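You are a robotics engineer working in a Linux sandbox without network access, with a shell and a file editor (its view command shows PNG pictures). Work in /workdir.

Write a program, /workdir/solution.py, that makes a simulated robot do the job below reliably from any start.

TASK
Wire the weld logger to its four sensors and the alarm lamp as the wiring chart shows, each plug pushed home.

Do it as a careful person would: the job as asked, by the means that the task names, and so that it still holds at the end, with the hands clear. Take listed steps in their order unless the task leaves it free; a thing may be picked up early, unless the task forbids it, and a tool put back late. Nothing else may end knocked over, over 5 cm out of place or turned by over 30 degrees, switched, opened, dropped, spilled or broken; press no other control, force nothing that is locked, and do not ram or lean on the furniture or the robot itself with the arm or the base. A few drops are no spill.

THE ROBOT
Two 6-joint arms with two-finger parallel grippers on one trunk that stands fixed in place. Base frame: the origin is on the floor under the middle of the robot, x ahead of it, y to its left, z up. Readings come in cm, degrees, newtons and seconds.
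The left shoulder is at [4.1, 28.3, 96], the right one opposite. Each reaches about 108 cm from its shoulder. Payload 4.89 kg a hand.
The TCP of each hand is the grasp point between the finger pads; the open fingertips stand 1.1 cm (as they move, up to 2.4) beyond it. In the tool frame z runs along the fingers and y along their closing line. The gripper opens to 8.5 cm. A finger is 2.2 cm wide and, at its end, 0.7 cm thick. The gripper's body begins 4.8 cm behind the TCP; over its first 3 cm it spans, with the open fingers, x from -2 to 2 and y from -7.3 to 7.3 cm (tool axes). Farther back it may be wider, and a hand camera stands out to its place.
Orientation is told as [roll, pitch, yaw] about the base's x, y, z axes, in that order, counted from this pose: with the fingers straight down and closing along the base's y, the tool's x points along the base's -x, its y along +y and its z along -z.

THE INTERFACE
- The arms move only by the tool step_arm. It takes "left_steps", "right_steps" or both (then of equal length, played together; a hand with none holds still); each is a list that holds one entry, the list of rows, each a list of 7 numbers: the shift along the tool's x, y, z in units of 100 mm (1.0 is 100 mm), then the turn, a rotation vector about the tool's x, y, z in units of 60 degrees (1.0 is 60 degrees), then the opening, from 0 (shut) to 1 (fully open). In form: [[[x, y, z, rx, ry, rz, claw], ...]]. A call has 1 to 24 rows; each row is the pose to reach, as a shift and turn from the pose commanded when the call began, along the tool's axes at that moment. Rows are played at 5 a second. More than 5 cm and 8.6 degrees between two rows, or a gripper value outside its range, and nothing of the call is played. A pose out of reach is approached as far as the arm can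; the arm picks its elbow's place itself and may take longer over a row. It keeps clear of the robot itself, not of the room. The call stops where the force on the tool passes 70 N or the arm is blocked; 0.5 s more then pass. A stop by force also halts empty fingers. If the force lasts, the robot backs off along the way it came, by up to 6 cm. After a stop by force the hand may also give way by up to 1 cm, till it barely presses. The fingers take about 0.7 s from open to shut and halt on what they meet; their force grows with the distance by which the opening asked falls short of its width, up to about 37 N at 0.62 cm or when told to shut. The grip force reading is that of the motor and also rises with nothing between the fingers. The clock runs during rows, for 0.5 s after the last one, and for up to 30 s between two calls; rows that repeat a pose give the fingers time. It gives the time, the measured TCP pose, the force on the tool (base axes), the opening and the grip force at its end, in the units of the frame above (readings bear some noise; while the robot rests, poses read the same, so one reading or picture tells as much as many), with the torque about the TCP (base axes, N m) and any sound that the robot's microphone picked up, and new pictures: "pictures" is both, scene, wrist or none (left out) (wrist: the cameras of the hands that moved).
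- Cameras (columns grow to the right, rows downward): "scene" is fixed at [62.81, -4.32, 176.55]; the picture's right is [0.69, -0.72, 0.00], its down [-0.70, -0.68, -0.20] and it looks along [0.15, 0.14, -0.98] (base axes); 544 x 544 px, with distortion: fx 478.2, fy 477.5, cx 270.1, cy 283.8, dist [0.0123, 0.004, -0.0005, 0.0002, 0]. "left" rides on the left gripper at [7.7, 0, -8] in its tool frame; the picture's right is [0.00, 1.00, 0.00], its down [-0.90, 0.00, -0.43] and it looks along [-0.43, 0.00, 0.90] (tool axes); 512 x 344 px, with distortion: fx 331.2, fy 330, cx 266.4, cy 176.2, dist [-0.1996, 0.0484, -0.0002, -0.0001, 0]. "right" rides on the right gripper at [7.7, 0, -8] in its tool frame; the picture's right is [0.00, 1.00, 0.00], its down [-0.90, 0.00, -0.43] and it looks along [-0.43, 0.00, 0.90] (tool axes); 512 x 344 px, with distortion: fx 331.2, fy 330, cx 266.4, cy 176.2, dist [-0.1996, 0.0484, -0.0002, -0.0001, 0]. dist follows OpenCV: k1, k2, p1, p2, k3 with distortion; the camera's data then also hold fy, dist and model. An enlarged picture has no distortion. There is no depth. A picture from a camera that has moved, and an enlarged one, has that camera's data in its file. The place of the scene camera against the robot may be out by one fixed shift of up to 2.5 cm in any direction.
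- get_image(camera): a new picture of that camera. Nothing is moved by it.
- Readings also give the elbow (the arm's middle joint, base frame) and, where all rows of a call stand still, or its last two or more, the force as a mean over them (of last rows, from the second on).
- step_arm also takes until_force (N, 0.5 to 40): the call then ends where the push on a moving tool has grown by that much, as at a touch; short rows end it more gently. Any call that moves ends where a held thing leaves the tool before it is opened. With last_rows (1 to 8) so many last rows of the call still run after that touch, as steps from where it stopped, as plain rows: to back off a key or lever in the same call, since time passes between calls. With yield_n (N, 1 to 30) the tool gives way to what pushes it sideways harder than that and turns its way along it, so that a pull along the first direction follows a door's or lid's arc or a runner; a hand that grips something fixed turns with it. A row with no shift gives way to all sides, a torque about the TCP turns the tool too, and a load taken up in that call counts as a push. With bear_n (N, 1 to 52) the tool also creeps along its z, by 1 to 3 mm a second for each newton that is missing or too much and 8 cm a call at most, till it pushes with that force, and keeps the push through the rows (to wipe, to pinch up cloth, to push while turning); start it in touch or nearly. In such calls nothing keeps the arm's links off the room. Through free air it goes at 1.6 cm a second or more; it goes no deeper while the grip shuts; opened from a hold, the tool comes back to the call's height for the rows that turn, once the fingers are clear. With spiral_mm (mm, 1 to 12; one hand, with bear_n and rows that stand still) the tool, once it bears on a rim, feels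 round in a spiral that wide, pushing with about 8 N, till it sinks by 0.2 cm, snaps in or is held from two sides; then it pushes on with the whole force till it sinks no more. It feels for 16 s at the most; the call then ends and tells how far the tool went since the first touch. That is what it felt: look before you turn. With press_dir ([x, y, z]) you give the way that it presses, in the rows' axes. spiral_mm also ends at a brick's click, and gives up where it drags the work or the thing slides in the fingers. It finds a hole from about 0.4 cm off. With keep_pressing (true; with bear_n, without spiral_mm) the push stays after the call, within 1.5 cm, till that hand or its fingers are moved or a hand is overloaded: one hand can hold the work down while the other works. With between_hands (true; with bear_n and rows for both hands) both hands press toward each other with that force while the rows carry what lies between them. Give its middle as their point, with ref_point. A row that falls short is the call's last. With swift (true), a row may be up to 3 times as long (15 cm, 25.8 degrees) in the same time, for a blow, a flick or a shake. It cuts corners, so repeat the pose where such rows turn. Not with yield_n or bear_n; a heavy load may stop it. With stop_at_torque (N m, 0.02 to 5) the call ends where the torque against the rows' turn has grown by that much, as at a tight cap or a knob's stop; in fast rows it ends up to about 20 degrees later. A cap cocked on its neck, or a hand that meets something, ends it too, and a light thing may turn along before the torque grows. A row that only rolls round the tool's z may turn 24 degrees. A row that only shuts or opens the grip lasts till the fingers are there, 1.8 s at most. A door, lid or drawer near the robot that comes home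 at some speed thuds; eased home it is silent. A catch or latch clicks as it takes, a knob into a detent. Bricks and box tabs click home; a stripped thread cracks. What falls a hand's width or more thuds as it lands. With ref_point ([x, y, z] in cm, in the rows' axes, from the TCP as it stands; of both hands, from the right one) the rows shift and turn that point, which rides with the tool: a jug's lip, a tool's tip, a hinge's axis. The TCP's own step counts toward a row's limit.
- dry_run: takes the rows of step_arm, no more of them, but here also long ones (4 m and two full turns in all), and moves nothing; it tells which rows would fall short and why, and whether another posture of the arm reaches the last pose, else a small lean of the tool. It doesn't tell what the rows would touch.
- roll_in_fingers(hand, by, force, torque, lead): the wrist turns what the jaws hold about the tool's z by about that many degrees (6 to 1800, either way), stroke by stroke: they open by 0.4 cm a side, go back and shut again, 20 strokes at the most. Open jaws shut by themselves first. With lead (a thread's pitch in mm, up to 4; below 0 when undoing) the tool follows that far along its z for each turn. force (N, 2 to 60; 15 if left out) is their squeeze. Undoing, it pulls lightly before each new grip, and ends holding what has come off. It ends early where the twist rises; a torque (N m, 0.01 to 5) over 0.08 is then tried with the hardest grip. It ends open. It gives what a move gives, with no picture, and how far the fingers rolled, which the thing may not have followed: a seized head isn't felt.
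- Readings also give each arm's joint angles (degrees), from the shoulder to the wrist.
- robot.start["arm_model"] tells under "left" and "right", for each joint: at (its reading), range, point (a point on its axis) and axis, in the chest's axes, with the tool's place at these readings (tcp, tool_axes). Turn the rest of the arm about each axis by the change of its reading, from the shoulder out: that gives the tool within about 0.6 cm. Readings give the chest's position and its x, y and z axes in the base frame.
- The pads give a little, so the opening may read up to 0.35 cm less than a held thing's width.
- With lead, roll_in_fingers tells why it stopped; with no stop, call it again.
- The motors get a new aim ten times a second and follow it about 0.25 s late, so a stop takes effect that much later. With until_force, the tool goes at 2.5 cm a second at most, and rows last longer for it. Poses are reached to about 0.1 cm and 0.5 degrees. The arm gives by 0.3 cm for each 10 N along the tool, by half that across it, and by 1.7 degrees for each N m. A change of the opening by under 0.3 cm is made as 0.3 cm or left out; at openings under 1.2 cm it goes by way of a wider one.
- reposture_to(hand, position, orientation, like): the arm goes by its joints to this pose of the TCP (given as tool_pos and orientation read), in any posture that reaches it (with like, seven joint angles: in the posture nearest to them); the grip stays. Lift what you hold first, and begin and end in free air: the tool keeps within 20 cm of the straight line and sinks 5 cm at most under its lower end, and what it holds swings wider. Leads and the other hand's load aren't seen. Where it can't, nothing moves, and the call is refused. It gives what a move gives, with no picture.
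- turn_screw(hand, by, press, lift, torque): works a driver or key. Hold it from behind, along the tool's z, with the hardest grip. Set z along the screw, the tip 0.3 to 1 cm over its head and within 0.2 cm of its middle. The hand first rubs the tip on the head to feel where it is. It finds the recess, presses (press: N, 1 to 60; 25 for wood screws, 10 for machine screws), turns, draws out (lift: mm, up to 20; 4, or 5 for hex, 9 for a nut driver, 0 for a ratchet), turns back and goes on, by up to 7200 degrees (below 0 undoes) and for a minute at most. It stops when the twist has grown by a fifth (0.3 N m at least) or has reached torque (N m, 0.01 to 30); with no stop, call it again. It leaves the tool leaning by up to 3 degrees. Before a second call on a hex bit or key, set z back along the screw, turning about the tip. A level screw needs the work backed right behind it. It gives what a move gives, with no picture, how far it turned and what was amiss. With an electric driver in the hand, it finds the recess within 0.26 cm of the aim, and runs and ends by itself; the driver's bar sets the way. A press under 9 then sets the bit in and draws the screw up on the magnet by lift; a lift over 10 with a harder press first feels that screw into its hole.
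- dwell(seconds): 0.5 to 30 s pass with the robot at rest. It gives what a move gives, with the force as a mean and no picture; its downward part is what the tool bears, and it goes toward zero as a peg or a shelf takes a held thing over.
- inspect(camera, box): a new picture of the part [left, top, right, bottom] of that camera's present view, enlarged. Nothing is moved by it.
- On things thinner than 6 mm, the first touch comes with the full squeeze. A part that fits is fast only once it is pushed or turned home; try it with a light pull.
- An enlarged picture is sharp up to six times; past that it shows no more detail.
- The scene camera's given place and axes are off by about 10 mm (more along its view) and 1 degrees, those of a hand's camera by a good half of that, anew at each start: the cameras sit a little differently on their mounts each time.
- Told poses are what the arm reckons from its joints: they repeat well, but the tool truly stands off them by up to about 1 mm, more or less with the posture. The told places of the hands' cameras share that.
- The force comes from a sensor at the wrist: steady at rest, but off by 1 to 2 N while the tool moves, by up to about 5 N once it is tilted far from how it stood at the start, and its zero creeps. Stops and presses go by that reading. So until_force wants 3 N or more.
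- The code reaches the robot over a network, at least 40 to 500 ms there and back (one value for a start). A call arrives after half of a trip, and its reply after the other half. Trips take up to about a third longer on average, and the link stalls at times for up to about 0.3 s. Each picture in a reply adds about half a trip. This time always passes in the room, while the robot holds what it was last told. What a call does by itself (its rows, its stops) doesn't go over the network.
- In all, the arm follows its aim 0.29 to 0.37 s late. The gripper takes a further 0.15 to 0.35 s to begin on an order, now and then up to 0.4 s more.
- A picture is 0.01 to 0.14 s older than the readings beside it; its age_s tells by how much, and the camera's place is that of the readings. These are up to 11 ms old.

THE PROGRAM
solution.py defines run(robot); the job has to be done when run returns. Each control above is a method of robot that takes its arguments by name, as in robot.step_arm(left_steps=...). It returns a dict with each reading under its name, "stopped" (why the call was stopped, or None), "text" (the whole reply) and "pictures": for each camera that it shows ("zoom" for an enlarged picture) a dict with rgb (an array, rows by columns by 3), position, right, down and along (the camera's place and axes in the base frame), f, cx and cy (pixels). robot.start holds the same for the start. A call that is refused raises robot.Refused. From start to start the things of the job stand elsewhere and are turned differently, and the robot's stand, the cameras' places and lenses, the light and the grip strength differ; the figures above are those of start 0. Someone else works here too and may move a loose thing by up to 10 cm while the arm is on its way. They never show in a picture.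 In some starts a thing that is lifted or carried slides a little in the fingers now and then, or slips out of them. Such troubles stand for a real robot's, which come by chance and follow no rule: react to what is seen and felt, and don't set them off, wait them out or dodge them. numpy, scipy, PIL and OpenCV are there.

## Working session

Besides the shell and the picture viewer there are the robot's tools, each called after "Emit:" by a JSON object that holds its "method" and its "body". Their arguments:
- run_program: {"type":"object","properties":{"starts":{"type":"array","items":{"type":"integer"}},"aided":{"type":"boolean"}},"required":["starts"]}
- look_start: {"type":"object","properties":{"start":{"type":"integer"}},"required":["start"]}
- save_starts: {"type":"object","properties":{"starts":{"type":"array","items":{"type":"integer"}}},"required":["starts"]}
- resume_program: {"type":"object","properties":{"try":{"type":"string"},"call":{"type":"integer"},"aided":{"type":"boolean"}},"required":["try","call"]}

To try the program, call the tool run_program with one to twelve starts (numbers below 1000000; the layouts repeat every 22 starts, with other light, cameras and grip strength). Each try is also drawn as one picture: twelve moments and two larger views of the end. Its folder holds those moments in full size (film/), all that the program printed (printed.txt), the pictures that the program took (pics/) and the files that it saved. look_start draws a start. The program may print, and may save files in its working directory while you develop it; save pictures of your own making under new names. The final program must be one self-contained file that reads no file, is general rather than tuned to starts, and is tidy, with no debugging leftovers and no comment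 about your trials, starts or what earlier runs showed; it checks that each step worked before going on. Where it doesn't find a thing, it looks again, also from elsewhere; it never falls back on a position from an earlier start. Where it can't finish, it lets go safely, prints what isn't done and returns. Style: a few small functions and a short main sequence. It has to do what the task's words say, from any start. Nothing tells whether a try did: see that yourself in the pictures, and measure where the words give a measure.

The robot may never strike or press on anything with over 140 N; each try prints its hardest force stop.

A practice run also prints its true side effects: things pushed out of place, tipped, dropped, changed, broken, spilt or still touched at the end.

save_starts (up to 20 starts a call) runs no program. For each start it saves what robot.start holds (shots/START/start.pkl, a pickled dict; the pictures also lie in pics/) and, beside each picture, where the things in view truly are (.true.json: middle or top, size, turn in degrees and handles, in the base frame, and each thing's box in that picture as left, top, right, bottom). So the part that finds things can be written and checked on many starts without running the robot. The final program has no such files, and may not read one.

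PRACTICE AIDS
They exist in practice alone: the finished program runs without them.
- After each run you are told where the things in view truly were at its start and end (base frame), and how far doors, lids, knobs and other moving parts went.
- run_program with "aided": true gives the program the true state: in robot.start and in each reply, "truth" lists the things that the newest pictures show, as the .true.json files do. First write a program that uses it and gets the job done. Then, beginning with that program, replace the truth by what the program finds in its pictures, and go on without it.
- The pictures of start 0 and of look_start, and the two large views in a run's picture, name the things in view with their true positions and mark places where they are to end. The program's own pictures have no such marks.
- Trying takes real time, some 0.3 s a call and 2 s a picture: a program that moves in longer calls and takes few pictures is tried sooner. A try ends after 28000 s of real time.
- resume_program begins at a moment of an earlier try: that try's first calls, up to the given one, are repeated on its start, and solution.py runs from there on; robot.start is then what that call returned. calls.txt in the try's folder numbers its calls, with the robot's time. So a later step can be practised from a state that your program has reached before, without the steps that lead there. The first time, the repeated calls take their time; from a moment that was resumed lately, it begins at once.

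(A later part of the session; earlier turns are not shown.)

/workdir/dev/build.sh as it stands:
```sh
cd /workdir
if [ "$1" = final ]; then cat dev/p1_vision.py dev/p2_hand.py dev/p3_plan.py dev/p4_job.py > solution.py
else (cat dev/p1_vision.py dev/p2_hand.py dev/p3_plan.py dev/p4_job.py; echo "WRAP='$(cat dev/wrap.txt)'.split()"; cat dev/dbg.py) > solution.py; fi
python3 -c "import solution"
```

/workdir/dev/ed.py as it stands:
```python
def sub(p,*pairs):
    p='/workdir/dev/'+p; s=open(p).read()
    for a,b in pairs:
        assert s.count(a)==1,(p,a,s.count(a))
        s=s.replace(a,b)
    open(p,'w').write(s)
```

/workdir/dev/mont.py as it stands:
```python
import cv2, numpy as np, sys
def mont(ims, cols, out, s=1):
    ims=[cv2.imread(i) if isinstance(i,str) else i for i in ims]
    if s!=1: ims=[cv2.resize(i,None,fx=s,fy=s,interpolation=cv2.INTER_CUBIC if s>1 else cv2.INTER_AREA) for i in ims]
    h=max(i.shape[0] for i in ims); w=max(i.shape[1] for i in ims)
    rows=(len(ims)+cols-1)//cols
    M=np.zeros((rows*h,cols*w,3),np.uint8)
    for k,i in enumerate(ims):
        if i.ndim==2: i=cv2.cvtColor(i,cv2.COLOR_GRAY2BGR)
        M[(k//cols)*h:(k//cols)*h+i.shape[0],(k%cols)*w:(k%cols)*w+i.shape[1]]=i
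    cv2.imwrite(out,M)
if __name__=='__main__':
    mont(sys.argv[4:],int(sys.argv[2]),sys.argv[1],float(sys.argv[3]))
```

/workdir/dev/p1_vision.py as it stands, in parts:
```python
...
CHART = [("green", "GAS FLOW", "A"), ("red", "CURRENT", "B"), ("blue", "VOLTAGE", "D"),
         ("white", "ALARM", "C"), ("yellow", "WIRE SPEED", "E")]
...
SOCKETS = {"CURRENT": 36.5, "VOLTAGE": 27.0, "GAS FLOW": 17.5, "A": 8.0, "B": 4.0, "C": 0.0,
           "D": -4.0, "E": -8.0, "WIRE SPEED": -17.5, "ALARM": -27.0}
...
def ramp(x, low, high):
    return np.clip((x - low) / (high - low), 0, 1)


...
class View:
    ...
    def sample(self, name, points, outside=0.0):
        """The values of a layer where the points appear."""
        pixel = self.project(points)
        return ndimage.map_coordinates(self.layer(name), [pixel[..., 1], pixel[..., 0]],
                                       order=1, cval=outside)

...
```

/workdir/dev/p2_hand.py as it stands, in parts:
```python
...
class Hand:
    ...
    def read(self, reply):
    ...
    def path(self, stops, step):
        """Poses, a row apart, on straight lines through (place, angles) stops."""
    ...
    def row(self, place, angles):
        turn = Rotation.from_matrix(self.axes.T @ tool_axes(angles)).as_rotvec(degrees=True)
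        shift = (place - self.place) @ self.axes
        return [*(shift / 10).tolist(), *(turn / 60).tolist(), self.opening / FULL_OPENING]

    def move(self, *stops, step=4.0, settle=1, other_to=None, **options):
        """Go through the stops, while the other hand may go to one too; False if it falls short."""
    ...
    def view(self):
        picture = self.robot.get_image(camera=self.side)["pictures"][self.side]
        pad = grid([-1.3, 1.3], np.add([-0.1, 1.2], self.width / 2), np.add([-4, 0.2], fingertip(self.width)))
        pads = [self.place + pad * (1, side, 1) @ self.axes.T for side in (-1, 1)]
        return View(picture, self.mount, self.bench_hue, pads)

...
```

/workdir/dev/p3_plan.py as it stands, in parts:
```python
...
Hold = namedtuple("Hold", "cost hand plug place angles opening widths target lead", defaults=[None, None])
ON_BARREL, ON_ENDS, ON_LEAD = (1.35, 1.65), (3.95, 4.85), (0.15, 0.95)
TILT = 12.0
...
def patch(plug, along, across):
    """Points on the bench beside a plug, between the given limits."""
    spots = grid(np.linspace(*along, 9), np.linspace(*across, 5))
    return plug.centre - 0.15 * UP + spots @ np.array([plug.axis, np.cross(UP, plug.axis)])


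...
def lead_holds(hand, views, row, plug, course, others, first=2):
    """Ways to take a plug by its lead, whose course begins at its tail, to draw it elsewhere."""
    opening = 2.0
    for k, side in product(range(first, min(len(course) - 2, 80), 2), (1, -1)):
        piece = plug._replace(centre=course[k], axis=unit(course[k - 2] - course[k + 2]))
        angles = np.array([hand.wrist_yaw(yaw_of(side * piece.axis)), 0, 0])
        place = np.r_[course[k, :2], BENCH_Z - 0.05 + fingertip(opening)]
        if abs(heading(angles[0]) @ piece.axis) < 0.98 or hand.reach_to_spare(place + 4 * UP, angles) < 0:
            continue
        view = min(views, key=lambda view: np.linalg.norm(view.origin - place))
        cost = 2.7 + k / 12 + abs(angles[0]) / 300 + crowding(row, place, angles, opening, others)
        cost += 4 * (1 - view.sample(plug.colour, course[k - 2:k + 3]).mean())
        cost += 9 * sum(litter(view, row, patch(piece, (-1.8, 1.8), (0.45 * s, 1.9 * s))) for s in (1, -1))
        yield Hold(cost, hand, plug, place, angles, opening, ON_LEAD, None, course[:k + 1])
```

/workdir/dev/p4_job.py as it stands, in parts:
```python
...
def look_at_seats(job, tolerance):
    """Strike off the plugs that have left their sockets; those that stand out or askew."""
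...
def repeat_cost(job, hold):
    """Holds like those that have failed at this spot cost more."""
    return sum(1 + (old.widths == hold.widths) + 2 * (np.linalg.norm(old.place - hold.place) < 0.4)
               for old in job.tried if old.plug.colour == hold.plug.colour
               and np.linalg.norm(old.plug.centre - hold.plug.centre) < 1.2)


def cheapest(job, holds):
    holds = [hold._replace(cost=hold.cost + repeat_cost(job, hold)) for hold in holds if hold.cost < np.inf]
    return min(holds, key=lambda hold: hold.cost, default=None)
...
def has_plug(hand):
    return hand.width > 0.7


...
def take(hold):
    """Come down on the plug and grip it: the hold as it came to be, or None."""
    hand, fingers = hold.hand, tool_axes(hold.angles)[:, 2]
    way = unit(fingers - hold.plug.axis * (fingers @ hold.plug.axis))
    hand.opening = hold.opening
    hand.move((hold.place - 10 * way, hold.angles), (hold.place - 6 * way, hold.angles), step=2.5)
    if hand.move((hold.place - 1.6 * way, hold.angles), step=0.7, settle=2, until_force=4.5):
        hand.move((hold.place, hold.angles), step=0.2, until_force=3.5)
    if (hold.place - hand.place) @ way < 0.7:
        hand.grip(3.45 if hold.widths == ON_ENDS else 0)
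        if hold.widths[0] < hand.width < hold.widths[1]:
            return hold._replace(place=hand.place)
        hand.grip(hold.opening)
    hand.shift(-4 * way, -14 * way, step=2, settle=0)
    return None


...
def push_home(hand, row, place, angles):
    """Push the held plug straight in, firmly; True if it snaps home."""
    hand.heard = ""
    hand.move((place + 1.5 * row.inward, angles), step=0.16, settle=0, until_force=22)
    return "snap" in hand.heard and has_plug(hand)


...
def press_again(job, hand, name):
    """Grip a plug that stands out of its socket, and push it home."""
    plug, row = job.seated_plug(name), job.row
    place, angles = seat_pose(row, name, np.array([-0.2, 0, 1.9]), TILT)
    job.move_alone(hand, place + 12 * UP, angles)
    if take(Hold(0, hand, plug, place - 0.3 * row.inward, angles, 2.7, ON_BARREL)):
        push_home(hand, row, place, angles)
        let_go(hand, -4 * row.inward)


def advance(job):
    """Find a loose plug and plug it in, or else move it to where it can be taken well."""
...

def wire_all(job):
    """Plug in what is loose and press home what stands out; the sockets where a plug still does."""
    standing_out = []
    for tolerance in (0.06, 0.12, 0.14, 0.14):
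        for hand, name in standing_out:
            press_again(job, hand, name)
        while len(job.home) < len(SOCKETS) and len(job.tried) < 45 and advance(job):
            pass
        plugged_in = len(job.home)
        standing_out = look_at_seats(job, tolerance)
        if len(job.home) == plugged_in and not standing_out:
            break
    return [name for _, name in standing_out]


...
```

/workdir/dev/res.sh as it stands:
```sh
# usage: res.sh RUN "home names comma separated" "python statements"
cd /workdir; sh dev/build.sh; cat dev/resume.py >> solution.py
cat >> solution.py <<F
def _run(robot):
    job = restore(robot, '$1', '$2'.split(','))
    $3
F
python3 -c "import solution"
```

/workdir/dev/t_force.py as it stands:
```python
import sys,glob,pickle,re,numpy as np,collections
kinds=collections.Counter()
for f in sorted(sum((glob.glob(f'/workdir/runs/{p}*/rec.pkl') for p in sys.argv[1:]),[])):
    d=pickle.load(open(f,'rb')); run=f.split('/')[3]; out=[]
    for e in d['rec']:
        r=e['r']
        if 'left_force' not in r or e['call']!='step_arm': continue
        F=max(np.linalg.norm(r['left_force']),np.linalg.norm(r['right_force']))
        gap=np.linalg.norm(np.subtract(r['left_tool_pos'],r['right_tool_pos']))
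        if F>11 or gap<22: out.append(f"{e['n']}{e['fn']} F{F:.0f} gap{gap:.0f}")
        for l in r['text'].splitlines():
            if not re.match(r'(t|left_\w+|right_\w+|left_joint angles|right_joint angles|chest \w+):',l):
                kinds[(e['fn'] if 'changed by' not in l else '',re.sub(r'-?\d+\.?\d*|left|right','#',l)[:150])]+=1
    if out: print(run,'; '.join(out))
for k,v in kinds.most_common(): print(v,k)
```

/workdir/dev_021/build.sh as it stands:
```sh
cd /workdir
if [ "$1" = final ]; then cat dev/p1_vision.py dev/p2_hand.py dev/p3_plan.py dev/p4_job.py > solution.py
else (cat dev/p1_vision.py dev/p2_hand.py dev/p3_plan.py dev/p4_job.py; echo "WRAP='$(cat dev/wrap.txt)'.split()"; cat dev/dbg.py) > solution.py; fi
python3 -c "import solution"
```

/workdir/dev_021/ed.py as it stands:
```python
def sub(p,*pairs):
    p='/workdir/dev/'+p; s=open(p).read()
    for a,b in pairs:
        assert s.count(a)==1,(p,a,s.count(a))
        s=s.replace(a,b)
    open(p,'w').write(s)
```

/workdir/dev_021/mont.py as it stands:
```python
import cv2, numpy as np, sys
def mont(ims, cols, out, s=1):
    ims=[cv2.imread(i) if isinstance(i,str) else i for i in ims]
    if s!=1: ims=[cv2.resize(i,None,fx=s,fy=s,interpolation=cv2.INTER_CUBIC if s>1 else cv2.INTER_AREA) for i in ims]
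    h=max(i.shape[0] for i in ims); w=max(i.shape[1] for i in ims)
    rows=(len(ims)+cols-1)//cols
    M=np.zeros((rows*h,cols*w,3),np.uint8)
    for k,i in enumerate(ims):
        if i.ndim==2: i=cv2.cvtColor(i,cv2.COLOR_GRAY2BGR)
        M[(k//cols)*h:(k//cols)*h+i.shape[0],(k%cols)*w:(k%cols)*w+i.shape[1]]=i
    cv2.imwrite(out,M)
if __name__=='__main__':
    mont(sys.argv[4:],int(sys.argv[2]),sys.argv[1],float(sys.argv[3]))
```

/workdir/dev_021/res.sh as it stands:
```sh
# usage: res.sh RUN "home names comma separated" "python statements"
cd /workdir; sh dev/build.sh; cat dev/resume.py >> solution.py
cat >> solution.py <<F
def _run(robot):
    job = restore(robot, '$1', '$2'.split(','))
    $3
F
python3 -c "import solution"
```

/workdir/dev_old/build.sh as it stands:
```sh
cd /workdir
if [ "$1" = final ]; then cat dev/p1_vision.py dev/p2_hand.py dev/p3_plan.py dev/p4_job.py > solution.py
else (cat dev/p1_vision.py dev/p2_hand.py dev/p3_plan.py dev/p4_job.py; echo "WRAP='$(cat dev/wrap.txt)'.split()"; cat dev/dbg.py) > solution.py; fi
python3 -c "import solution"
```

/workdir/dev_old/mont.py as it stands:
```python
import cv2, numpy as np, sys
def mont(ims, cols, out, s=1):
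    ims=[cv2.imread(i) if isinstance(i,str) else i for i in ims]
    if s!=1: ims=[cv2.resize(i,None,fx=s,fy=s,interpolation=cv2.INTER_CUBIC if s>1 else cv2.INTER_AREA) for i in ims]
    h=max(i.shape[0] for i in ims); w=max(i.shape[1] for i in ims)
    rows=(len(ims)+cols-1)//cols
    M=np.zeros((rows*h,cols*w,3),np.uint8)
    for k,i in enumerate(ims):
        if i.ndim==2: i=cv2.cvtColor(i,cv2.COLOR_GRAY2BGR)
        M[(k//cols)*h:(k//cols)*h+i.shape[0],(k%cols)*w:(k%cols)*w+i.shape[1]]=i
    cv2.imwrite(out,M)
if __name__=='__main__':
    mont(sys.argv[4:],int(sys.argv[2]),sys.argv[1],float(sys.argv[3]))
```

View /workdir/v/a.png

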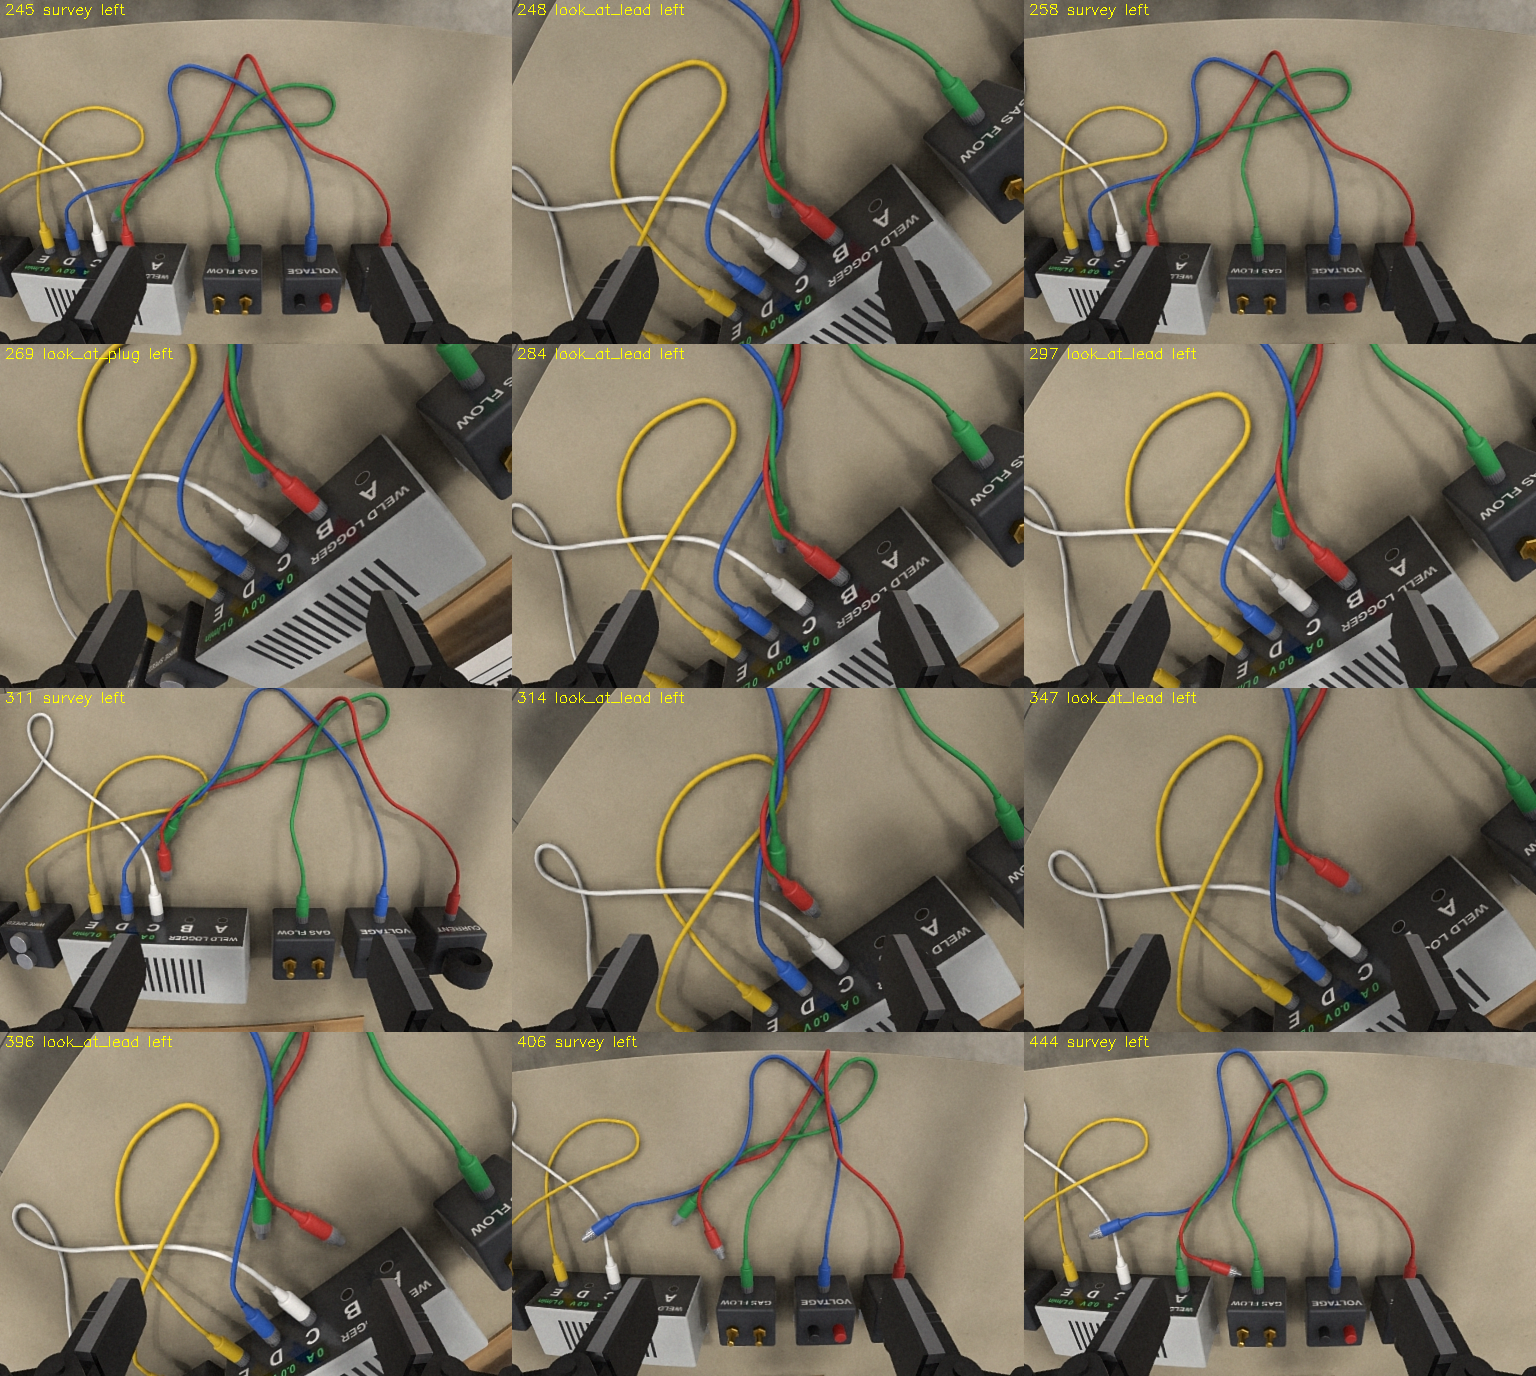

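```bash
cd /workdir; cat > dev/t_grip.py <<'EOF'
import sys,glob,pickle,re,numpy as np,collections
lead=[];side=[]
for f in sorted(sum((glob.glob(f'/workdir/runs/{p}*/rec.pkl') for p in sys.argv[1:]),[])):
    run=f.split('/')[3]; d=pickle.load(open(f,'rb')); by={e['n']:e for e in d['rec']}
    L=open(f.replace('rec.pkl','log.txt')).read().splitlines(); plan=None
    for i,l in enumerate(L):
        m=re.search(r'look_at_\w+: Hold\((\w+) (\w) .* s(\S+) z(\S+) -> (.*) c',l)
        if m: plan=m
        m=re.search(r'\[(\d+) t\d+\] take: Hold\((\w+) (\w) .* z(\S+) -> (.*) c',l)
        if m and plan and m[2]==plan[1]:
            n=int(m[1]); s={'l':'left','r':'right'}[m[3]]; w=by[n]['r'][s+'_width']
            j=next((k for k in range(i+1,len(L)) if 'survey:' in L[k] or 'look_at_seats' in L[k]),len(L)); T='\n'.join(L[i+1:j])
            cf=len(re.findall(r'carry step_arm stop=.*force on',T)); cl=len(re.findall(r'carry step_arm stop=.*left the tool',T))
            if m[2].startswith('lead'): lead.append((w,m[2],cf,cl,'pop' in T,run[4:]+':'+m[1]))
            elif m[2]=='side' and m[5]!='None':
                miss=len([x for x in T.splitlines() if 'plug_in step_arm stop=row' in x and 'snap' not in x and 'force' in x])
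                side.append((float(m[4])-float(plan[4]),w,float(plan[3]),miss,'plug_in step_arm' in T and bool(re.search('plug_in step_arm stop=.*left the tool',T)),'plug_in: False' in T,cl,cf,run[4:]+':'+m[1]))
            plan=None
A=lead
for lo,hi in ((0,.28),(.28,.4),(.4,.5),(.5,.7),(.7,1)):
    B=[a for a in A if lo<=a[0]<hi]; print('lead w',lo,hi,len(B),'F',sum(b[2]>0 for b in B),'lost',sum(b[3] for b in B),'pop',sum(b[4] for b in B),[b[5] for b in B if b[2] and '132' not in b[5]])
for lo,hi in ((-9,.1),(.1,.2),(.2,.3),(.3,.45),(.45,9)):
    B=[a for a in side if lo<=a[0]<hi]; print('short',lo,hi,len(B),'missed',sum(b[3]>0 for b in B),'lostin',sum(b[4] for b in B),'notin',sum(b[5] for b in B),'carrylost',sum(b[6] for b in B),'F',sum(b[7]>0 for b in B))
for lo,hi in ((-9,-1.5),(-1.5,-1),(-1,-.5),(-.5,9)):
    B=[a for a in side if lo<=a[2]<hi]; print('s',lo,hi,len(B),'missed',sum(b[3]>0 for b in B),'lostin',sum(b[4] for b in B),'notin',sum(b[5] for b in B),'carrylost',sum(b[6] for b in B))
for b in side:
    if b[3] or b[4] or b[5]: print('%.2f w%.2f s%.1f'%b[:3],'miss',b[3],'LOST'*b[4],'NOTIN'*b[5],b[-1],end=' | ')
EOF
python3 dev/t_grip.py 019 020 021 025 027 028
```

```text
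lead w 0 0.28 7 F 5 lost 0 pop 0 ['start37:238', 'start37:251', 'start37:264', 'start37:313', 'start121:224']
lead w 0.28 0.4 59 F 15 lost 0 pop 1 ['start86:177', 'start37:170', 'start37:282', 'start37:295', 'start113:277', 'start115:212', 'start115:226', 'start121:253', 'start123:213', 'start123:252']
lead w 0.4 0.5 13 F 2 lost 0 pop 1 ['start121:240']
lead w 0.5 0.7 12 F 10 lost 1 pop 2 []
lead w 0.7 1 1 F 0 lost 0 pop 0 []
short -9 0.1 464 missed 13 lostin 0 notin 5 carrylost 13 F 4
short 0.1 0.2 129 missed 2 lostin 0 notin 2 carrylost 3 F 1
short 0.2 0.3 7 missed 0 lostin 0 notin 0 carrylost 1 F 1
short 0.3 0.45 15 missed 2 lostin 0 notin 0 carrylost 2 F 1
short 0.45 9 16 missed 3 lostin 2 notin 5 carrylost 0 F 2
s -9 -1.5 23 missed 5 lostin 0 notin 4 carrylost 1
s -1.5 -1 43 missed 4 lostin 2 notin 5 carrylost 1
s -1 -0.5 466 missed 4 lostin 0 notin 1 carrylost 15
s -0.5 9 99 missed 7 lostin 0 notin 2 carrylost 2
0.64 w1.44 s-1.2 miss 0 LOST NOTIN start27:145 | 0.07 w1.49 s-0.1 miss 1  NOTIN start31:137 | 0.08 w1.47 s-0.1 miss 1   start32:126 | 0.00 w1.48 s-0.4 miss 2   start35:60 | 0.03 w1.48 s-1.2 miss 3   start35:140 | 0.09 w1.48 s-0.7 miss 3   start39:188 | 0.03 w1.48 s-1.8 miss 1  NOTIN start48:134 | 0.60 w1.40 s-1.8 miss 1  NOTIN start99:185 | -0.02 w1.48 s-0.4 miss 3   start106:32 | 0.06 w1.48 s-0.7 miss 1   start106:100 | 0.09 w1.48 s-0.7 miss 4  NOTIN start106:181 | 0.47 w1.48 s-0.1 miss 1  NOTIN start109:268 | 0.41 w1.48 s-1.8 miss 2   start110:136 | 0.11 w1.47 s-0.7 miss 3   start115:107 | 0.05 w1.47 s-1.5 miss 1   start115:252 | 0.07 w1.48 s0.2 miss 1   start120:216 | 0.12 w1.48 s-1.8 miss 4  NOTIN start131:199 | 0.09 w1.48 s-1.8 miss 3   start132:136 | 0.44 w1.48 s-0.1 miss 2   start132:209 | 0.54 w1.48 s-1.2 miss 1 LOST NOTIN start132:233 | -0.02 w1.44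 s-1.5 miss 0  NOTIN start132:490 | 0.05 w1.48 s-1.5 miss 3  NOTIN start133:45 | 0.49 w1.48 s-1.2 miss 0  NOTIN start133:239 | 0.11 w1.51 s-1.8 miss 0  NOTIN start136:183 | 
```

```bash
cd /workdir/dev; python3 - <<'EOF'
from ed import sub
sub('p3_plan.py',
("(3.95, 4.85), (0.15, 0.95)","(3.95, 4.85), (0.15, 0.5)"),
('''        cost += 4 * (1 - view.sample(plug.colour, course[k - 2:k + 3]).mean())
''','''        between = patch(piece, (-1.3, 1.3), (-1, 1))
        cost += 25 * sum(view.sample(colour, between).mean() for colour, _, _ in CHART if colour != plug.colour)
        cost += 4 * (1 - view.sample(plug.colour, course[k - 2:k + 3]).mean())
'''))
sub('p4_job.py',
('''    """Holds like those that have failed at this spot cost more."""
    return sum(1 + (old.widths == hold.widths) + 2 * (np.linalg.norm(old.place - hold.place) < 0.4)
               for old in job.tried if old.plug.colour == hold.plug.colour
               and np.linalg.norm(old.plug.centre - hold.plug.centre) < 1.2)
''','''    """Holds like those that have failed at this spot cost more."""
    total = 0
    for old in (old for old in job.tried if old.plug.colour == hold.plug.colour):
        gap, moved = np.linalg.norm([old.place - hold.place, old.plug.centre - hold.plug.centre], axis=1)
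        total += (1 + (old.widths == hold.widths) + 2 * (gap < 0.4)) * (moved < 1.2)
        total += 3 * ramp(gap, 7, 2) * (old.widths == hold.widths == ON_LEAD and moved < 4)
    return total
'''),
('''    """Come down on the plug and grip it: the hold as it came to be, or None."""
''','''    """Come down on the plug and grip it: the hold as it came to be, or None.

    A grip with the mere fingertips will move a plug, but not push it home."""
'''),
('''    if (hold.place - hand.place) @ way < 0.7:
''','''    if (short := (hold.place - hand.place) @ way) < 0.7:
'''),
('''            return hold._replace(place=hand.place)
''','''            return hold._replace(place=hand.place, target=hold.target if short < 0.4 else None)
'''),
('''    hand.heard = ""
    hand.move((place + 1.5 * row.inward, angles), step=0.16, settle=0, until_force=22)
    return "snap" in hand.heard and has_plug(hand)
''','''    snaps = hand.heard.count("snap")
    hand.move((place + 1.5 * row.inward, angles), step=0.16, settle=0, until_force=22)
    return hand.heard.count("snap") > snaps and has_plug(hand)
'''),
('''def wire_all(job):
    """Plug in what is loose and press home what stands out; the sockets where a plug still does."""
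''','''def plug_in_loose(job):
    """Go on while plugs are loose; after a pop, see which one was pulled out."""
    while len(job.home) < len(SOCKETS) and len(job.tried) < 60:
        pops = job.hands[0].heard.count("pop")
        if not advance(job):
            return
        if job.hands[0].heard.count("pop") > pops:
            look_at_seats(job, np.inf)


def wire_all(job):
    """Plug in what is loose and press home what stands out; the sockets where a plug still does."""
'''),
('''        while len(job.home) < len(SOCKETS) and len(job.tried) < 45 and advance(job):
            pass
''','''        plug_in_loose(job)
'''))
EOF
cd ..; sh dev/res.sh 028_start132 "CURRENT,GAS FLOW,B,C,D,WIRE SPEED,E,VOLTAGE,ALARM" "_say(wire_all(job))"; sed -n '241,246p;441,445p' runs/028_start132/calls.txt
```

```text
241 636.9 s inspect
242 639.9 s step_arm
243 642.0 s step_arm
244 645.1 s step_arm
245 645.2 s get_image
246 645.4 s get_image
441 1045.7 s step_arm
442 1047.9 s step_arm
443 1051.3 s step_arm
444 1051.4 s get_image
445 1051.5 s get_image
```

Emit:
{"method": "resume_program", "body": {"try": "028_start132", "call": 244}}

```text
start 132: the program ran to its end; ended at 928 s after 137 calls; force stops 0; side effects: none; picture: runs/029_start132/film.png
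truly, at the start (base frame, cm): red lead middle [69.3, 17.2, 74.3]; red plug middle [68.7, 0.6, 74.7], turned 17.0 degrees; red plug middle [72.6, 1.0, 74.7], turned 18.0 degrees; blue lead middle [73.8, 30.1, 74.4]; blue plug middle [69.0, 14.4, 74.7], turned 164.0 degrees; blue plug middle [73.6, 13.3, 74.8], turned -151.0 degrees; green lead middle [76.8, 19.2, 74.4]; green plug middle [78.6, 2.7, 74.7], turned -172.0 degrees; green plug middle [82.4, 3.6, 74.7], turned -169.0 degrees; yellow lead middle [66.8, -25.2, 74.3]; yellow plug middle [66.3, -8.6, 74.7], turned 5.0 degrees; yellow plug middle [70.3, -8.9, 74.7], turned 59.0 degrees; white lead middle [81.6, -33.9, 74.3]; white plug middle [78.9, -17.5, 74.7], turned 37.0 degrees; white plug middle [82.9, -17.4, 74.7], turned 18.0 degrees
truly, at the end (base frame, cm): red lead middle [71.6, 15.8, 76.1]; red plug middle [84.2, 32.0, 77.6], turned -162.0 degrees; red plug middle [84.2, -0.4, 77.5], turned 85.0 degrees; blue lead middle [70.0, 9.1, 75.6]; blue plug middle [84.2, -8.5, 77.6], turned -93.0 degrees; blue plug middle [84.0, 22.6, 77.7], turned -70.0 degrees; green lead middle [70.3, 12.6, 75.7]; green plug middle [84.2, 13.0, 77.6], turned 93.0 degrees; green plug middle [84.2, 3.5, 77.6], turned 87.0 degrees; yellow lead middle [73.4, -9.3, 75.7]; yellow plug middle [84.2, -22.0, 77.6], turned 76.0 degrees; yellow plug middle [84.2, -12.5, 77.6], turned -63.0 degrees; white lead middle [71.0, -18.1, 75.4]; white plug middle [84.2, -31.5, 77.6], turned 76.0 degrees; white plug middle [84.2, -4.5, 77.6], turned 69.0 degrees
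home 10 calls 137
```

```bash
cd /workdir; python3 dev/sum.py 029_start132 -f | cut -c1-330; python3 - <<'EOF'
import pickle,cv2,sys,numpy as np
sys.path.insert(0,'/workdir/dev')
from mont import mont
d=pickle.load(open('/workdir/runs/029_start132/rec.pkl','rb'))
Z=[e for e in d['rec'] if e['call']=='inspect' and e['fn']=='look_at_seats']
ims=[]
for e in Z[1::10]+Z[:1]:
    im=e['r']['pictures']['zoom']['rgb'][...,::-1]; ims.append(cv2.resize(im,(460,346)))
ims.append([e for e in d['rec'] if e['call']=='get_image' and e['side']=='left'][-1]['r']['pictures']['left']['rgb'][...,::-1].copy())
mont(ims,3,'/workdir/v/a.png')
EOF
```

```text
===== 029_start132

[3] g81,-1
6 lead19 r g81,-1 c6.6 sc0.45 to [-5.92 8.89 [11 carry F]
[18] g76,4
20 side l g76,4 s-0.1 >A c2.8 MISS[2.63, 2.63, 2.63, 2.63]
[27] g76,4
29 side l g76,4 s-1.8 >A c5.5 [34 carry LOST]
[41] g77,4
43 side l g77,4 s-0.1 >A c4.9 MISS[2.74, 2.74, 2.74, 2.74]
[50] g76,3
52 lead12 l g76,3 c8.5 sc0.45 to [-0.65 10.3
[63] g76,6
65 side l g76,6 >A c1.0 snap
90 SEATS 0.21/-0.03/.60 0.10/0.08/.60 0.21/0.03/.55 0.24/-0.01/.66 0.16/0.04/.63 0.16/-0.03/.78 0.18/0.11/.64 0.17/0.05/.65 0.16/0.17/.56 0.15/0.07/.65 OUT:  CURRENT  C  D  WIRE SPEED [96 press_again F] pressed [104 press_again F] pressed [112 press_again F] pressed [120 press_again F] pressed
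137 SEATS 0.19/0.06/.64 0.11/0.09/.61 0.17/0.01/.55 0.20/-0.00/.65 0.17/0.03/.62 0.17/0.02/.79 0.19/0.03/.67 0.18/0.05/.65 0.21/0.06/.59 0.19/0.06/.65 OUT: 
```

View /workdir/v/a.png

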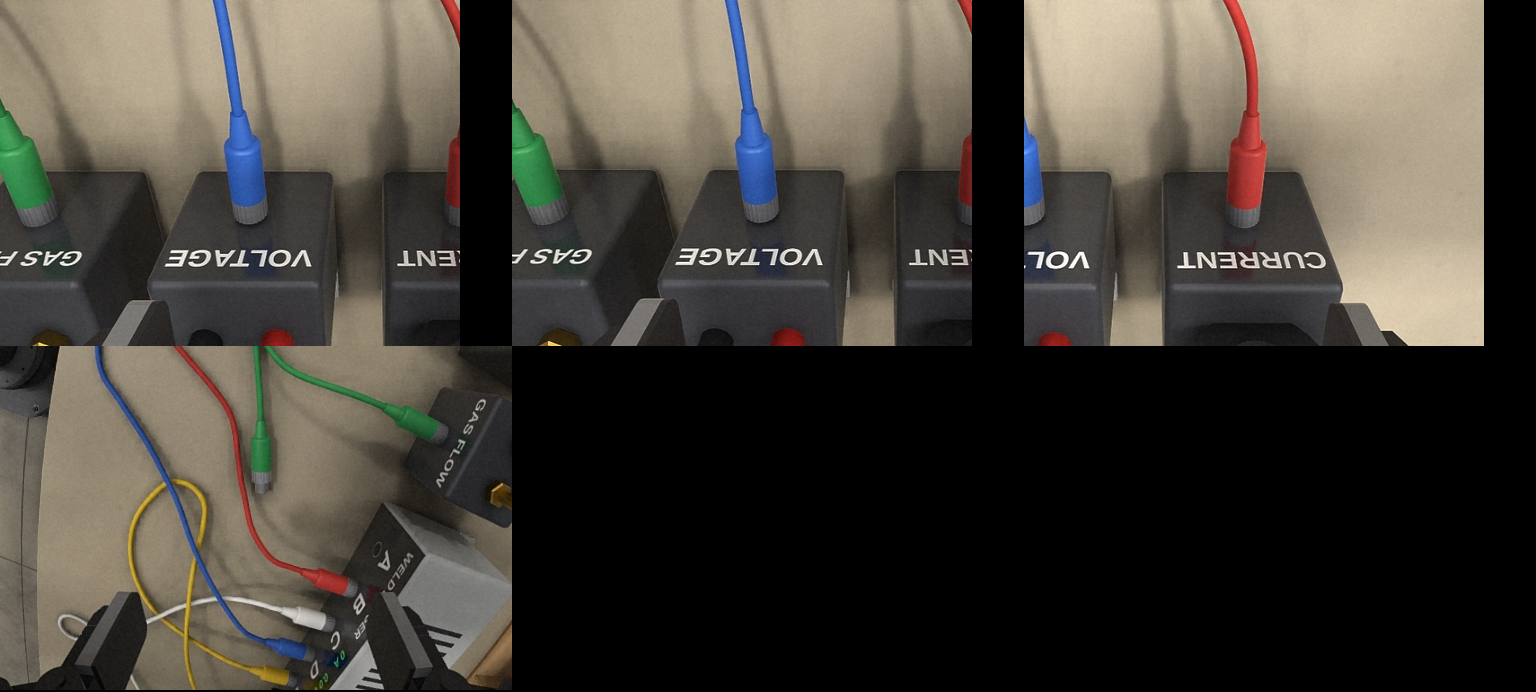

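```bash
cd /workdir/dev; python3 - <<'EOF'
from ed import sub
sub('p4_job.py',
('''    """Plug in what is loose and press home what stands out; the sockets where a plug still does."""
''','''    """Plug in what is loose and press home what stands out; the sockets where a plug still does.

    Leads drag on each other as they are laid, so after the first round every plug is pressed."""
'''),
("(0.06, 0.12, 0.14, 0.14)","(-np.inf, 0.1, 0.14, 0.14)"),
('''"""Grip a plug that stands out of its socket, and push it home."""''','''"""Grip a plug that is in its socket, and push it right home."""'''))
EOF
cd ..; sh dev/res.sh 028_start132 "CURRENT,GAS FLOW,A,C,WIRE SPEED,E,VOLTAGE,ALARM" "_say(wire_all(job))"
```

```text
(no output)
```

Emit:
{"method": "resume_program", "body": {"try": "028_start132", "call": 443}}

```text
start 132: the program ran to its end; ended at 1862 s after 350 calls; force stops 0; side effects: none; picture: runs/030_start132/film.png
truly, at the start (base frame, cm): red lead middle [69.3, 17.2, 74.3]; red plug middle [68.7, 0.6, 74.7], turned 17.0 degrees; red plug middle [72.6, 1.0, 74.7], turned 18.0 degrees; blue lead middle [73.8, 30.1, 74.4]; blue plug middle [69.0, 14.4, 74.7], turned 164.0 degrees; blue plug middle [73.6, 13.3, 74.8], turned -151.0 degrees; green lead middle [76.8, 19.2, 74.4]; green plug middle [78.6, 2.7, 74.7], turned -172.0 degrees; green plug middle [82.4, 3.6, 74.7], turned -169.0 degrees; yellow lead middle [66.8, -25.2, 74.3]; yellow plug middle [66.3, -8.6, 74.7], turned 5.0 degrees; yellow plug middle [70.3, -8.9, 74.7], turned 59.0 degrees; white lead middle [81.6, -33.9, 74.3]; white plug middle [78.9, -17.5, 74.7], turned 37.0 degrees; white plug middle [82.9, -17.4, 74.7], turned 18.0 degrees
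truly, at the end (base frame, cm): red lead middle [72.8, 15.3, 76.8]; red plug middle [84.2, 32.0, 77.6], turned -176.0 degrees; red plug middle [84.2, -0.4, 77.6], turned 90.0 degrees; blue lead middle [71.4, 10.8, 75.8]; blue plug middle [84.2, -8.4, 77.6], turned 99.0 degrees; blue plug middle [84.2, 22.5, 77.6], turned 92.0 degrees; green lead middle [70.4, 11.8, 75.4]; green plug middle [84.2, 13.0, 77.6], turned 95.0 degrees; green plug middle [84.2, 3.5, 77.6], turned -91.0 degrees; yellow lead middle [73.1, -9.6, 75.6]; yellow plug middle [84.2, -22.0, 77.6], turned 77.0 degrees; yellow plug middle [84.2, -12.5, 77.6], turned -75.0 degrees; white lead middle [71.1, -18.0, 75.4]; white plug middle [84.2, -31.4, 77.6], turned 72.0 degrees; white plug middle [84.2, -4.5, 77.6], turned 71.0 degrees
home 10 calls 350
```

```bash
cd /workdir; python3 dev/sum.py 030_start132 | sed 's/\[[0-9]* press_again F\] pressed/P/g' | cut -c1-260; python3 dev/sum.py $(ls runs | grep ^028 | grep -v 132) | grep -E "=====|MISS|NOT|LOST|F\]|thud|pop|fish" | grep -v SEATS | cut -c1-120; python3 dev/t_force.py 028 030 | grep -v "^[0-9]* (" | cut -c1-300; sh dev/build.sh
```

```text
===== 030_start132

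5 lead24 l r84,1 c6.8 sc0.55 to [-6.4 20.09 [10 carry F] [13 lay_down pop]
26 SEATS 0.21/-0.01/.62 -0.61/-0.06/.29 0.20/0.02/.54 0.20/-0.23/.36 0.18/-0.02/.75 0.18/0.06/.61 0.17/-0.02/.59 0.19/0.03/.64 OUT: 
31 side l b79,24 >VOLT c0.0 snap
47 side r r77,4 ln-13. s0.2 >B c2.2 fit(-0.0,-0.1,r-4,.75) snap
63 lead29 l b86,-7 c8.3 sc0.37 to [-3.23 23.6 [68 carry F]
77 side l g77,1 s-0.1 >A c1.8 sc0.56 MISS[2.63, 2.63, 2.63, 2.63]
87 side l g77,1 >A c4.8 sc0.58 to [-8.97 3.99
100 side l g68,4 >A c0.0 snap
115 lead34 l b86,-7 c13.7 sc0.37 to [ 5.36 22.9 [120 carry F]
129 lead11 l b86,-7 c15.7 sc0.38 to [-15.45 12.39 [134 carry F]
142 lead18 l b86,-7 c23.6 sc0.38 MISS[2.0, 0.55, 1.92, 1.96]
153 lead19 l b86,-7 c24.2 sc0.38 MISS[1.96, 0.63, 2.04, 2.04]
165 lead12 r b86,-7 c26.2 sc0.36 to [-15.27 11.69 [170 carry F]
179 lead29 l b86,-7 c31.0 sc0.36 to [-2.41 23.6 [184 carry pop] [184 carry F]
201 SEATS 0.25/-0.02/.60 0.24/0.02/.64 0.21/0.01/.55 0.25/0.02/.65 0.14/0.27/.47 0.18/-0.01/.77 0.21/0.03/.61 0.13/-0.02/.59 0.16/0.05/.65 OUT: 
207 side l b81,-9 >D c0.8 sc0.52 fit(-1.6,0.3,r-23,.56) [215 plug_in F] fit(-0.7,1.9,r-1,.75) [218 plug_in F] fit(-0.7,-2.7,r-27,.58) NOTIN to [ -7.79 -10.01
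229 side r b72,-17 >D c0.0 fit(-0.1,-0.1,r-6,.74) snap
254 SEATS 0.22/-0.03/.61 0.22/0.01/.63 0.20/0.01/.55 0.23/0.01/.65 0.13/0.25/.52 0.16/-0.03/.79 0.18/0.05/.67 0.18/0.06/.63 0.16/0.01/.59 0.17/0.07/.64 OUT:  CURRENT  VOLTAGE  GAS FLOW  A  B  C  D  E  WIRE SPEED  ALARM P P P P P P P P P P
350 SEATS 0.19/0.04/.63 0.23/0.02/.63 0.20/-0.02/.57 0.22/-0.02/.65 0.24/0.04/.62 0.19/0.02/.80 0.20/0.04/.66 0.21/0.04/.64 0.19/0.03/.59 0.18/0.05/.64 OUT: 
===== 028_start123
198 side l g78,5 ln7. >GAS  c4.1 sc0.46 MISS[2.24, 0.36, 2.24, 2.24]
209 lead2 l g82,7 c3.2 sc0.32 to [-13.08 -5.81 [214 carry F]
235 end l g70,16 c3.9 to [-2.2 4. [240 carry F]
248 lead19 l g70,15 c6.9 to [-4.34 7.5 [253 carry F]
===== 028_start124
===== 028_start125
72 end l b70,-3 c6.3 to [ 2.81 -5.8 [77 carry F]
===== 028_start126
225 side l g69,0 s-1.2 >GAS  c1.9 [230 carry LOST]
===== 028_start127
178 end l w73,-11 c5.3 sc0.46 to [-5.01 -3.71 [183 carry F]
===== 028_start128
===== 028_start129
83 side l r79,0 >CURR c0.0 [88 carry LOST]
203 end l g76,10 c4.1 sc0.54 to [-6.96 -2.3 [208 carry LOST]
217 end l w71,-22 c4.2 [221 take LOST] MISS[6.39, 3.2, 6.39, 6.39]
===== 028_start130
===== 028_start131
195 side r b71,13 s-1.8 >D c1.9 fit(0.1,-0.0,r-4,.56) [203 plug_in F] fit(-0.5,0.4,r5,.65) [206 plug_in F] fit(0.1,0.3,r
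===== 028_start133
41 side r w82,-15 ln-13. s-1.5 >ALAR c2.3 fit(0.8,-0.4,r1,.56) [49 plug_in F] fit(-1.5,1.4,r2,.57) [52 plug_in F] fit(0.
235 side l r68,16 s-1.2 >B c3.6 sc0.53 fit(0.2,1.2,r22,.57) NOTIN to [ 3.97 -4.4
===== 028_start136
179 side r g74,3 s-1.8 >A c0.8 sc0.49 fit(1.5,0.2,r24,.49) NOTIN to [-1.66 -5.8
030_start132 214plug_in F13 gap62; 217plug_in F11 gap64
```

```bash
cd /workdir; cat > dev/t_first.py <<'EOF'
import sys,glob,pickle,re,numpy as np
rows=[]
for f in sorted(sum((glob.glob(f'/workdir/runs/{p}*/log.txt') for p in sys.argv[1:]),[])):
    run=f.split('/')[3]; L=open(f).read().splitlines()
    for i,l in enumerate(L):
        m=re.search(r'\[(\d+) t\d+\] take: Hold\(side (\w) (\w+) .* s(\S+) z(\S+) -> (.*) c',l)
        if not m or m[6]=='None': continue
        j=next((k for k in range(i+1,len(L)) if 'survey:' in L[k] or 'look_at_seats' in L[k] or 'plug_in:' in L[k]),len(L)); T=L[i+1:j]
        k=[n for n,x in enumerate(T) if 'outline tip' in x]
        if not k: continue
        q=re.search(r'outline tip \[\s*(\S+)\s+(\S+)\s+([^\s\]]+)\s*\] rise (\S+) sc (\S+)',T[k[0]]); v=[float(x) for x in q.groups()]
        nxt=T[k[0]+1] if k[0]+1<len(T) else ''
        res='snap' if 'snap' in nxt else 'miss' if 'plug_in' in nxt else 'none'
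        corr=abs(v[2])>.25 or abs(v[3])>4 or np.linalg.norm(v[:3])>.7
        rows.append((float(m[4]),v,res,corr,m[3],run,int(m[1])))
for lo,hi in ((-9,-1.4),(-1.4,-1),(-1,-.5),(-.5,9)):
    B=[r for r in rows if lo<=r[0]<hi]; print('s',lo,hi,len(B),'score pct',np.percentile([r[1][4] for r in B],[1,10,50]).round(2),'uncorr miss',sum(r[2]!='snap' and not r[3] for r in B),'/',sum(not r[3] for r in B),'corr miss',sum(r[2]!='snap' and r[3] for r in B),'/',sum(r[3] for r in B))
for r in rows:
    if r[2]!='snap' or (r[3] and (r[1][4]<.63 or abs(r[1][2])>.4 or abs(r[1][3])>10)): print(r[0],r[1],r[2],'CORR'*r[3],r[4],r[5],r[6]+2)
EOF
python3 dev/t_first.py 025 027 028
```

```text
s -9 -1.4 16 score pct [0.5  0.56 0.62] uncorr miss 1 / 8 corr miss 6 / 8
s -1.4 -1 19 score pct [0.57 0.6  0.66] uncorr miss 1 / 16 corr miss 1 / 3
s -1 -0.5 270 score pct [0.61 0.65 0.7 ] uncorr miss 2 / 251 corr miss 1 / 19
s -0.5 9 56 score pct [0.58 0.63 0.68] uncorr miss 2 / 48 corr miss 2 / 8
-1.8 [-0.13, 0.01, 0.56, 5.0, 0.69] snap CORR green 025_start101 247Traceback (most recent call last):
  File "/workdir/dev/t_first.py", line 19, in <module>
    if r[2]!='snap' or (r[3] and (r[1][4]<.63 or abs(r[1][2])>.4 or abs(r[1][3])>10)): print(r[0],r[1],r[2],'CORR'*r[3],r[4],r[5],r[6]+2)
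                                                                                                            ~~~~~~^~~~~
TypeError: can't multiply sequence by non-int of type 'numpy.bool'
```

```bash
cd /workdir; sed -i "s/'CORR'\*r\[3\]/'CORR'*int(r[3])/" dev/t_first.py; python3 dev/t_first.py 025 027 028 | tail -n +5; cat > dev/t_zoom.py <<'EOF'
import sys,pickle,cv2,numpy as np
sys.path.insert(0,'/workdir/dev')
from mont import mont
ims=[]
for a in sys.argv[1:]:
    run,n=a.split(':'); d=pickle.load(open(f'/workdir/runs/{run}/rec.pkl','rb'))
    e=[e for e in d['rec'] if e['call']=='inspect' and e['n']>=int(n)][0]
    im=cv2.resize(e['r']['pictures']['zoom']['rgb'][...,::-1],(384,288),interpolation=cv2.INTER_AREA); cv2.putText(im,a[4:],(4,14),0,.5,(0,0,255),1); ims.append(im)
print(mont.__code__.co_varnames)
while len(ims)%4: ims.append(ims[0]*0)
cv2.imwrite('/workdir/v/a.png',np.vstack([np.hstack(ims[k:k+4]) for k in range(0,len(ims),4)]))
EOF
python3 dev/t_zoom.py 025_start110:136 028_start132:136 028_start133:45 028_start136:183 028_start131:199 028_start133:239 027_start115:107 025_start106:181
```

```text
-1.8 [-0.13, 0.01, 0.56, 5.0, 0.69] snap CORR green 025_start101 247
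-0.4 [0.18, -0.23, 0.0, -0.1, 0.64] miss  white 025_start106 34
-0.6 [0.18, -0.23, -0.04, 0.4, 0.66] miss  yellow 025_start106 102
-0.7 [-0.21, -0.23, 0.09, 3.8, 0.67] miss  green 025_start106 183
-1.1 [0.29, -0.02, -0.01, -8.4, 0.61] snap CORR blue 025_start108 140
-0.1 [-0.23, 0.01, 1.6, 18.9, 0.65] miss CORR blue 025_start109 270
-0.6 [0.19, -0.03, -0.19, -6.8, 0.61] snap CORR blue 025_start109 302
-1.7 [0.31, 0.0, 0.91, 11.4, 0.57] miss CORR white 025_start110 138
-0.6 [0.26, 0.08, -0.26, -8.5, 0.61] snap CORR blue 025_start110 179
-0.7 [0.83, -0.01, 0.06, -1.4, 0.69] miss CORR white 027_start115 109
-1.5 [0.05, 0.05, 0.0, 0.0, 0.67] miss  blue 027_start115 254
-0.2 [-0.15, 0.07, 0.52, 4.7, 0.76] snap CORR red 027_start117 271
-0.7 [0.2, -0.0, 0.56, 9.6, 0.65] snap CORR blue 027_start118 250
-0.1 [-0.36, 0.08, 0.06, -6.4, 0.59] snap CORR white 027_start120 96
0.1 [0.19, 0.17, 0.22, 2.8, 0.71] miss  blue 027_start120 218
-1.2 [0.38, -0.03, 0.35, 7.2, 0.62] snap CORR blue 027_start121 269
-0.7 [-0.06, 0.05, -0.22, -10.6, 0.66] snap CORR green 028_start123 267
-0.7 [0.32, -0.0, -0.18, -5.2, 0.62] snap CORR green 028_start126 243
-1.8 [0.09, -0.0, 0.39, 3.2, 0.62] snap CORR green 028_start126 258
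-1.8 [0.08, 0.13, -0.03, -4.1, 0.56] miss CORR blue 028_start131 201
-1.8 [1.06, 0.1, -0.43, 5.0, 0.56] miss CORR white 028_start132 138
-0.1 [0.33, 0.09, 0.04, -7.0, 0.73] miss CORR red 028_start132 211
-1.1 [0.31, 0.06, 0.02, 1.9, 0.57] miss  green 028_start132 235
-1.6 [-0.32, 0.04, 2.44, 19.8, 0.65] none CORR blue 028_start132 492
-1.6 [0.78, -0.04, -0.4, 0.9, 0.56] miss CORR white 028_start133 47
-1.2 [0.2, 0.01, 1.22, 21.7, 0.57] none CORR red 028_start133 241
-1.8 [1.53, 0.05, 0.25, 23.9, 0.49] none CORR green 028_start136 185
-0.8 [-0.05, 0.1, -0.1, -4.4, 0.6] snap CORR green 028_start136 203
('ims', 'cols', 'out', 's', 'i', 'h', 'w', 'rows', 'M', 'k')
```

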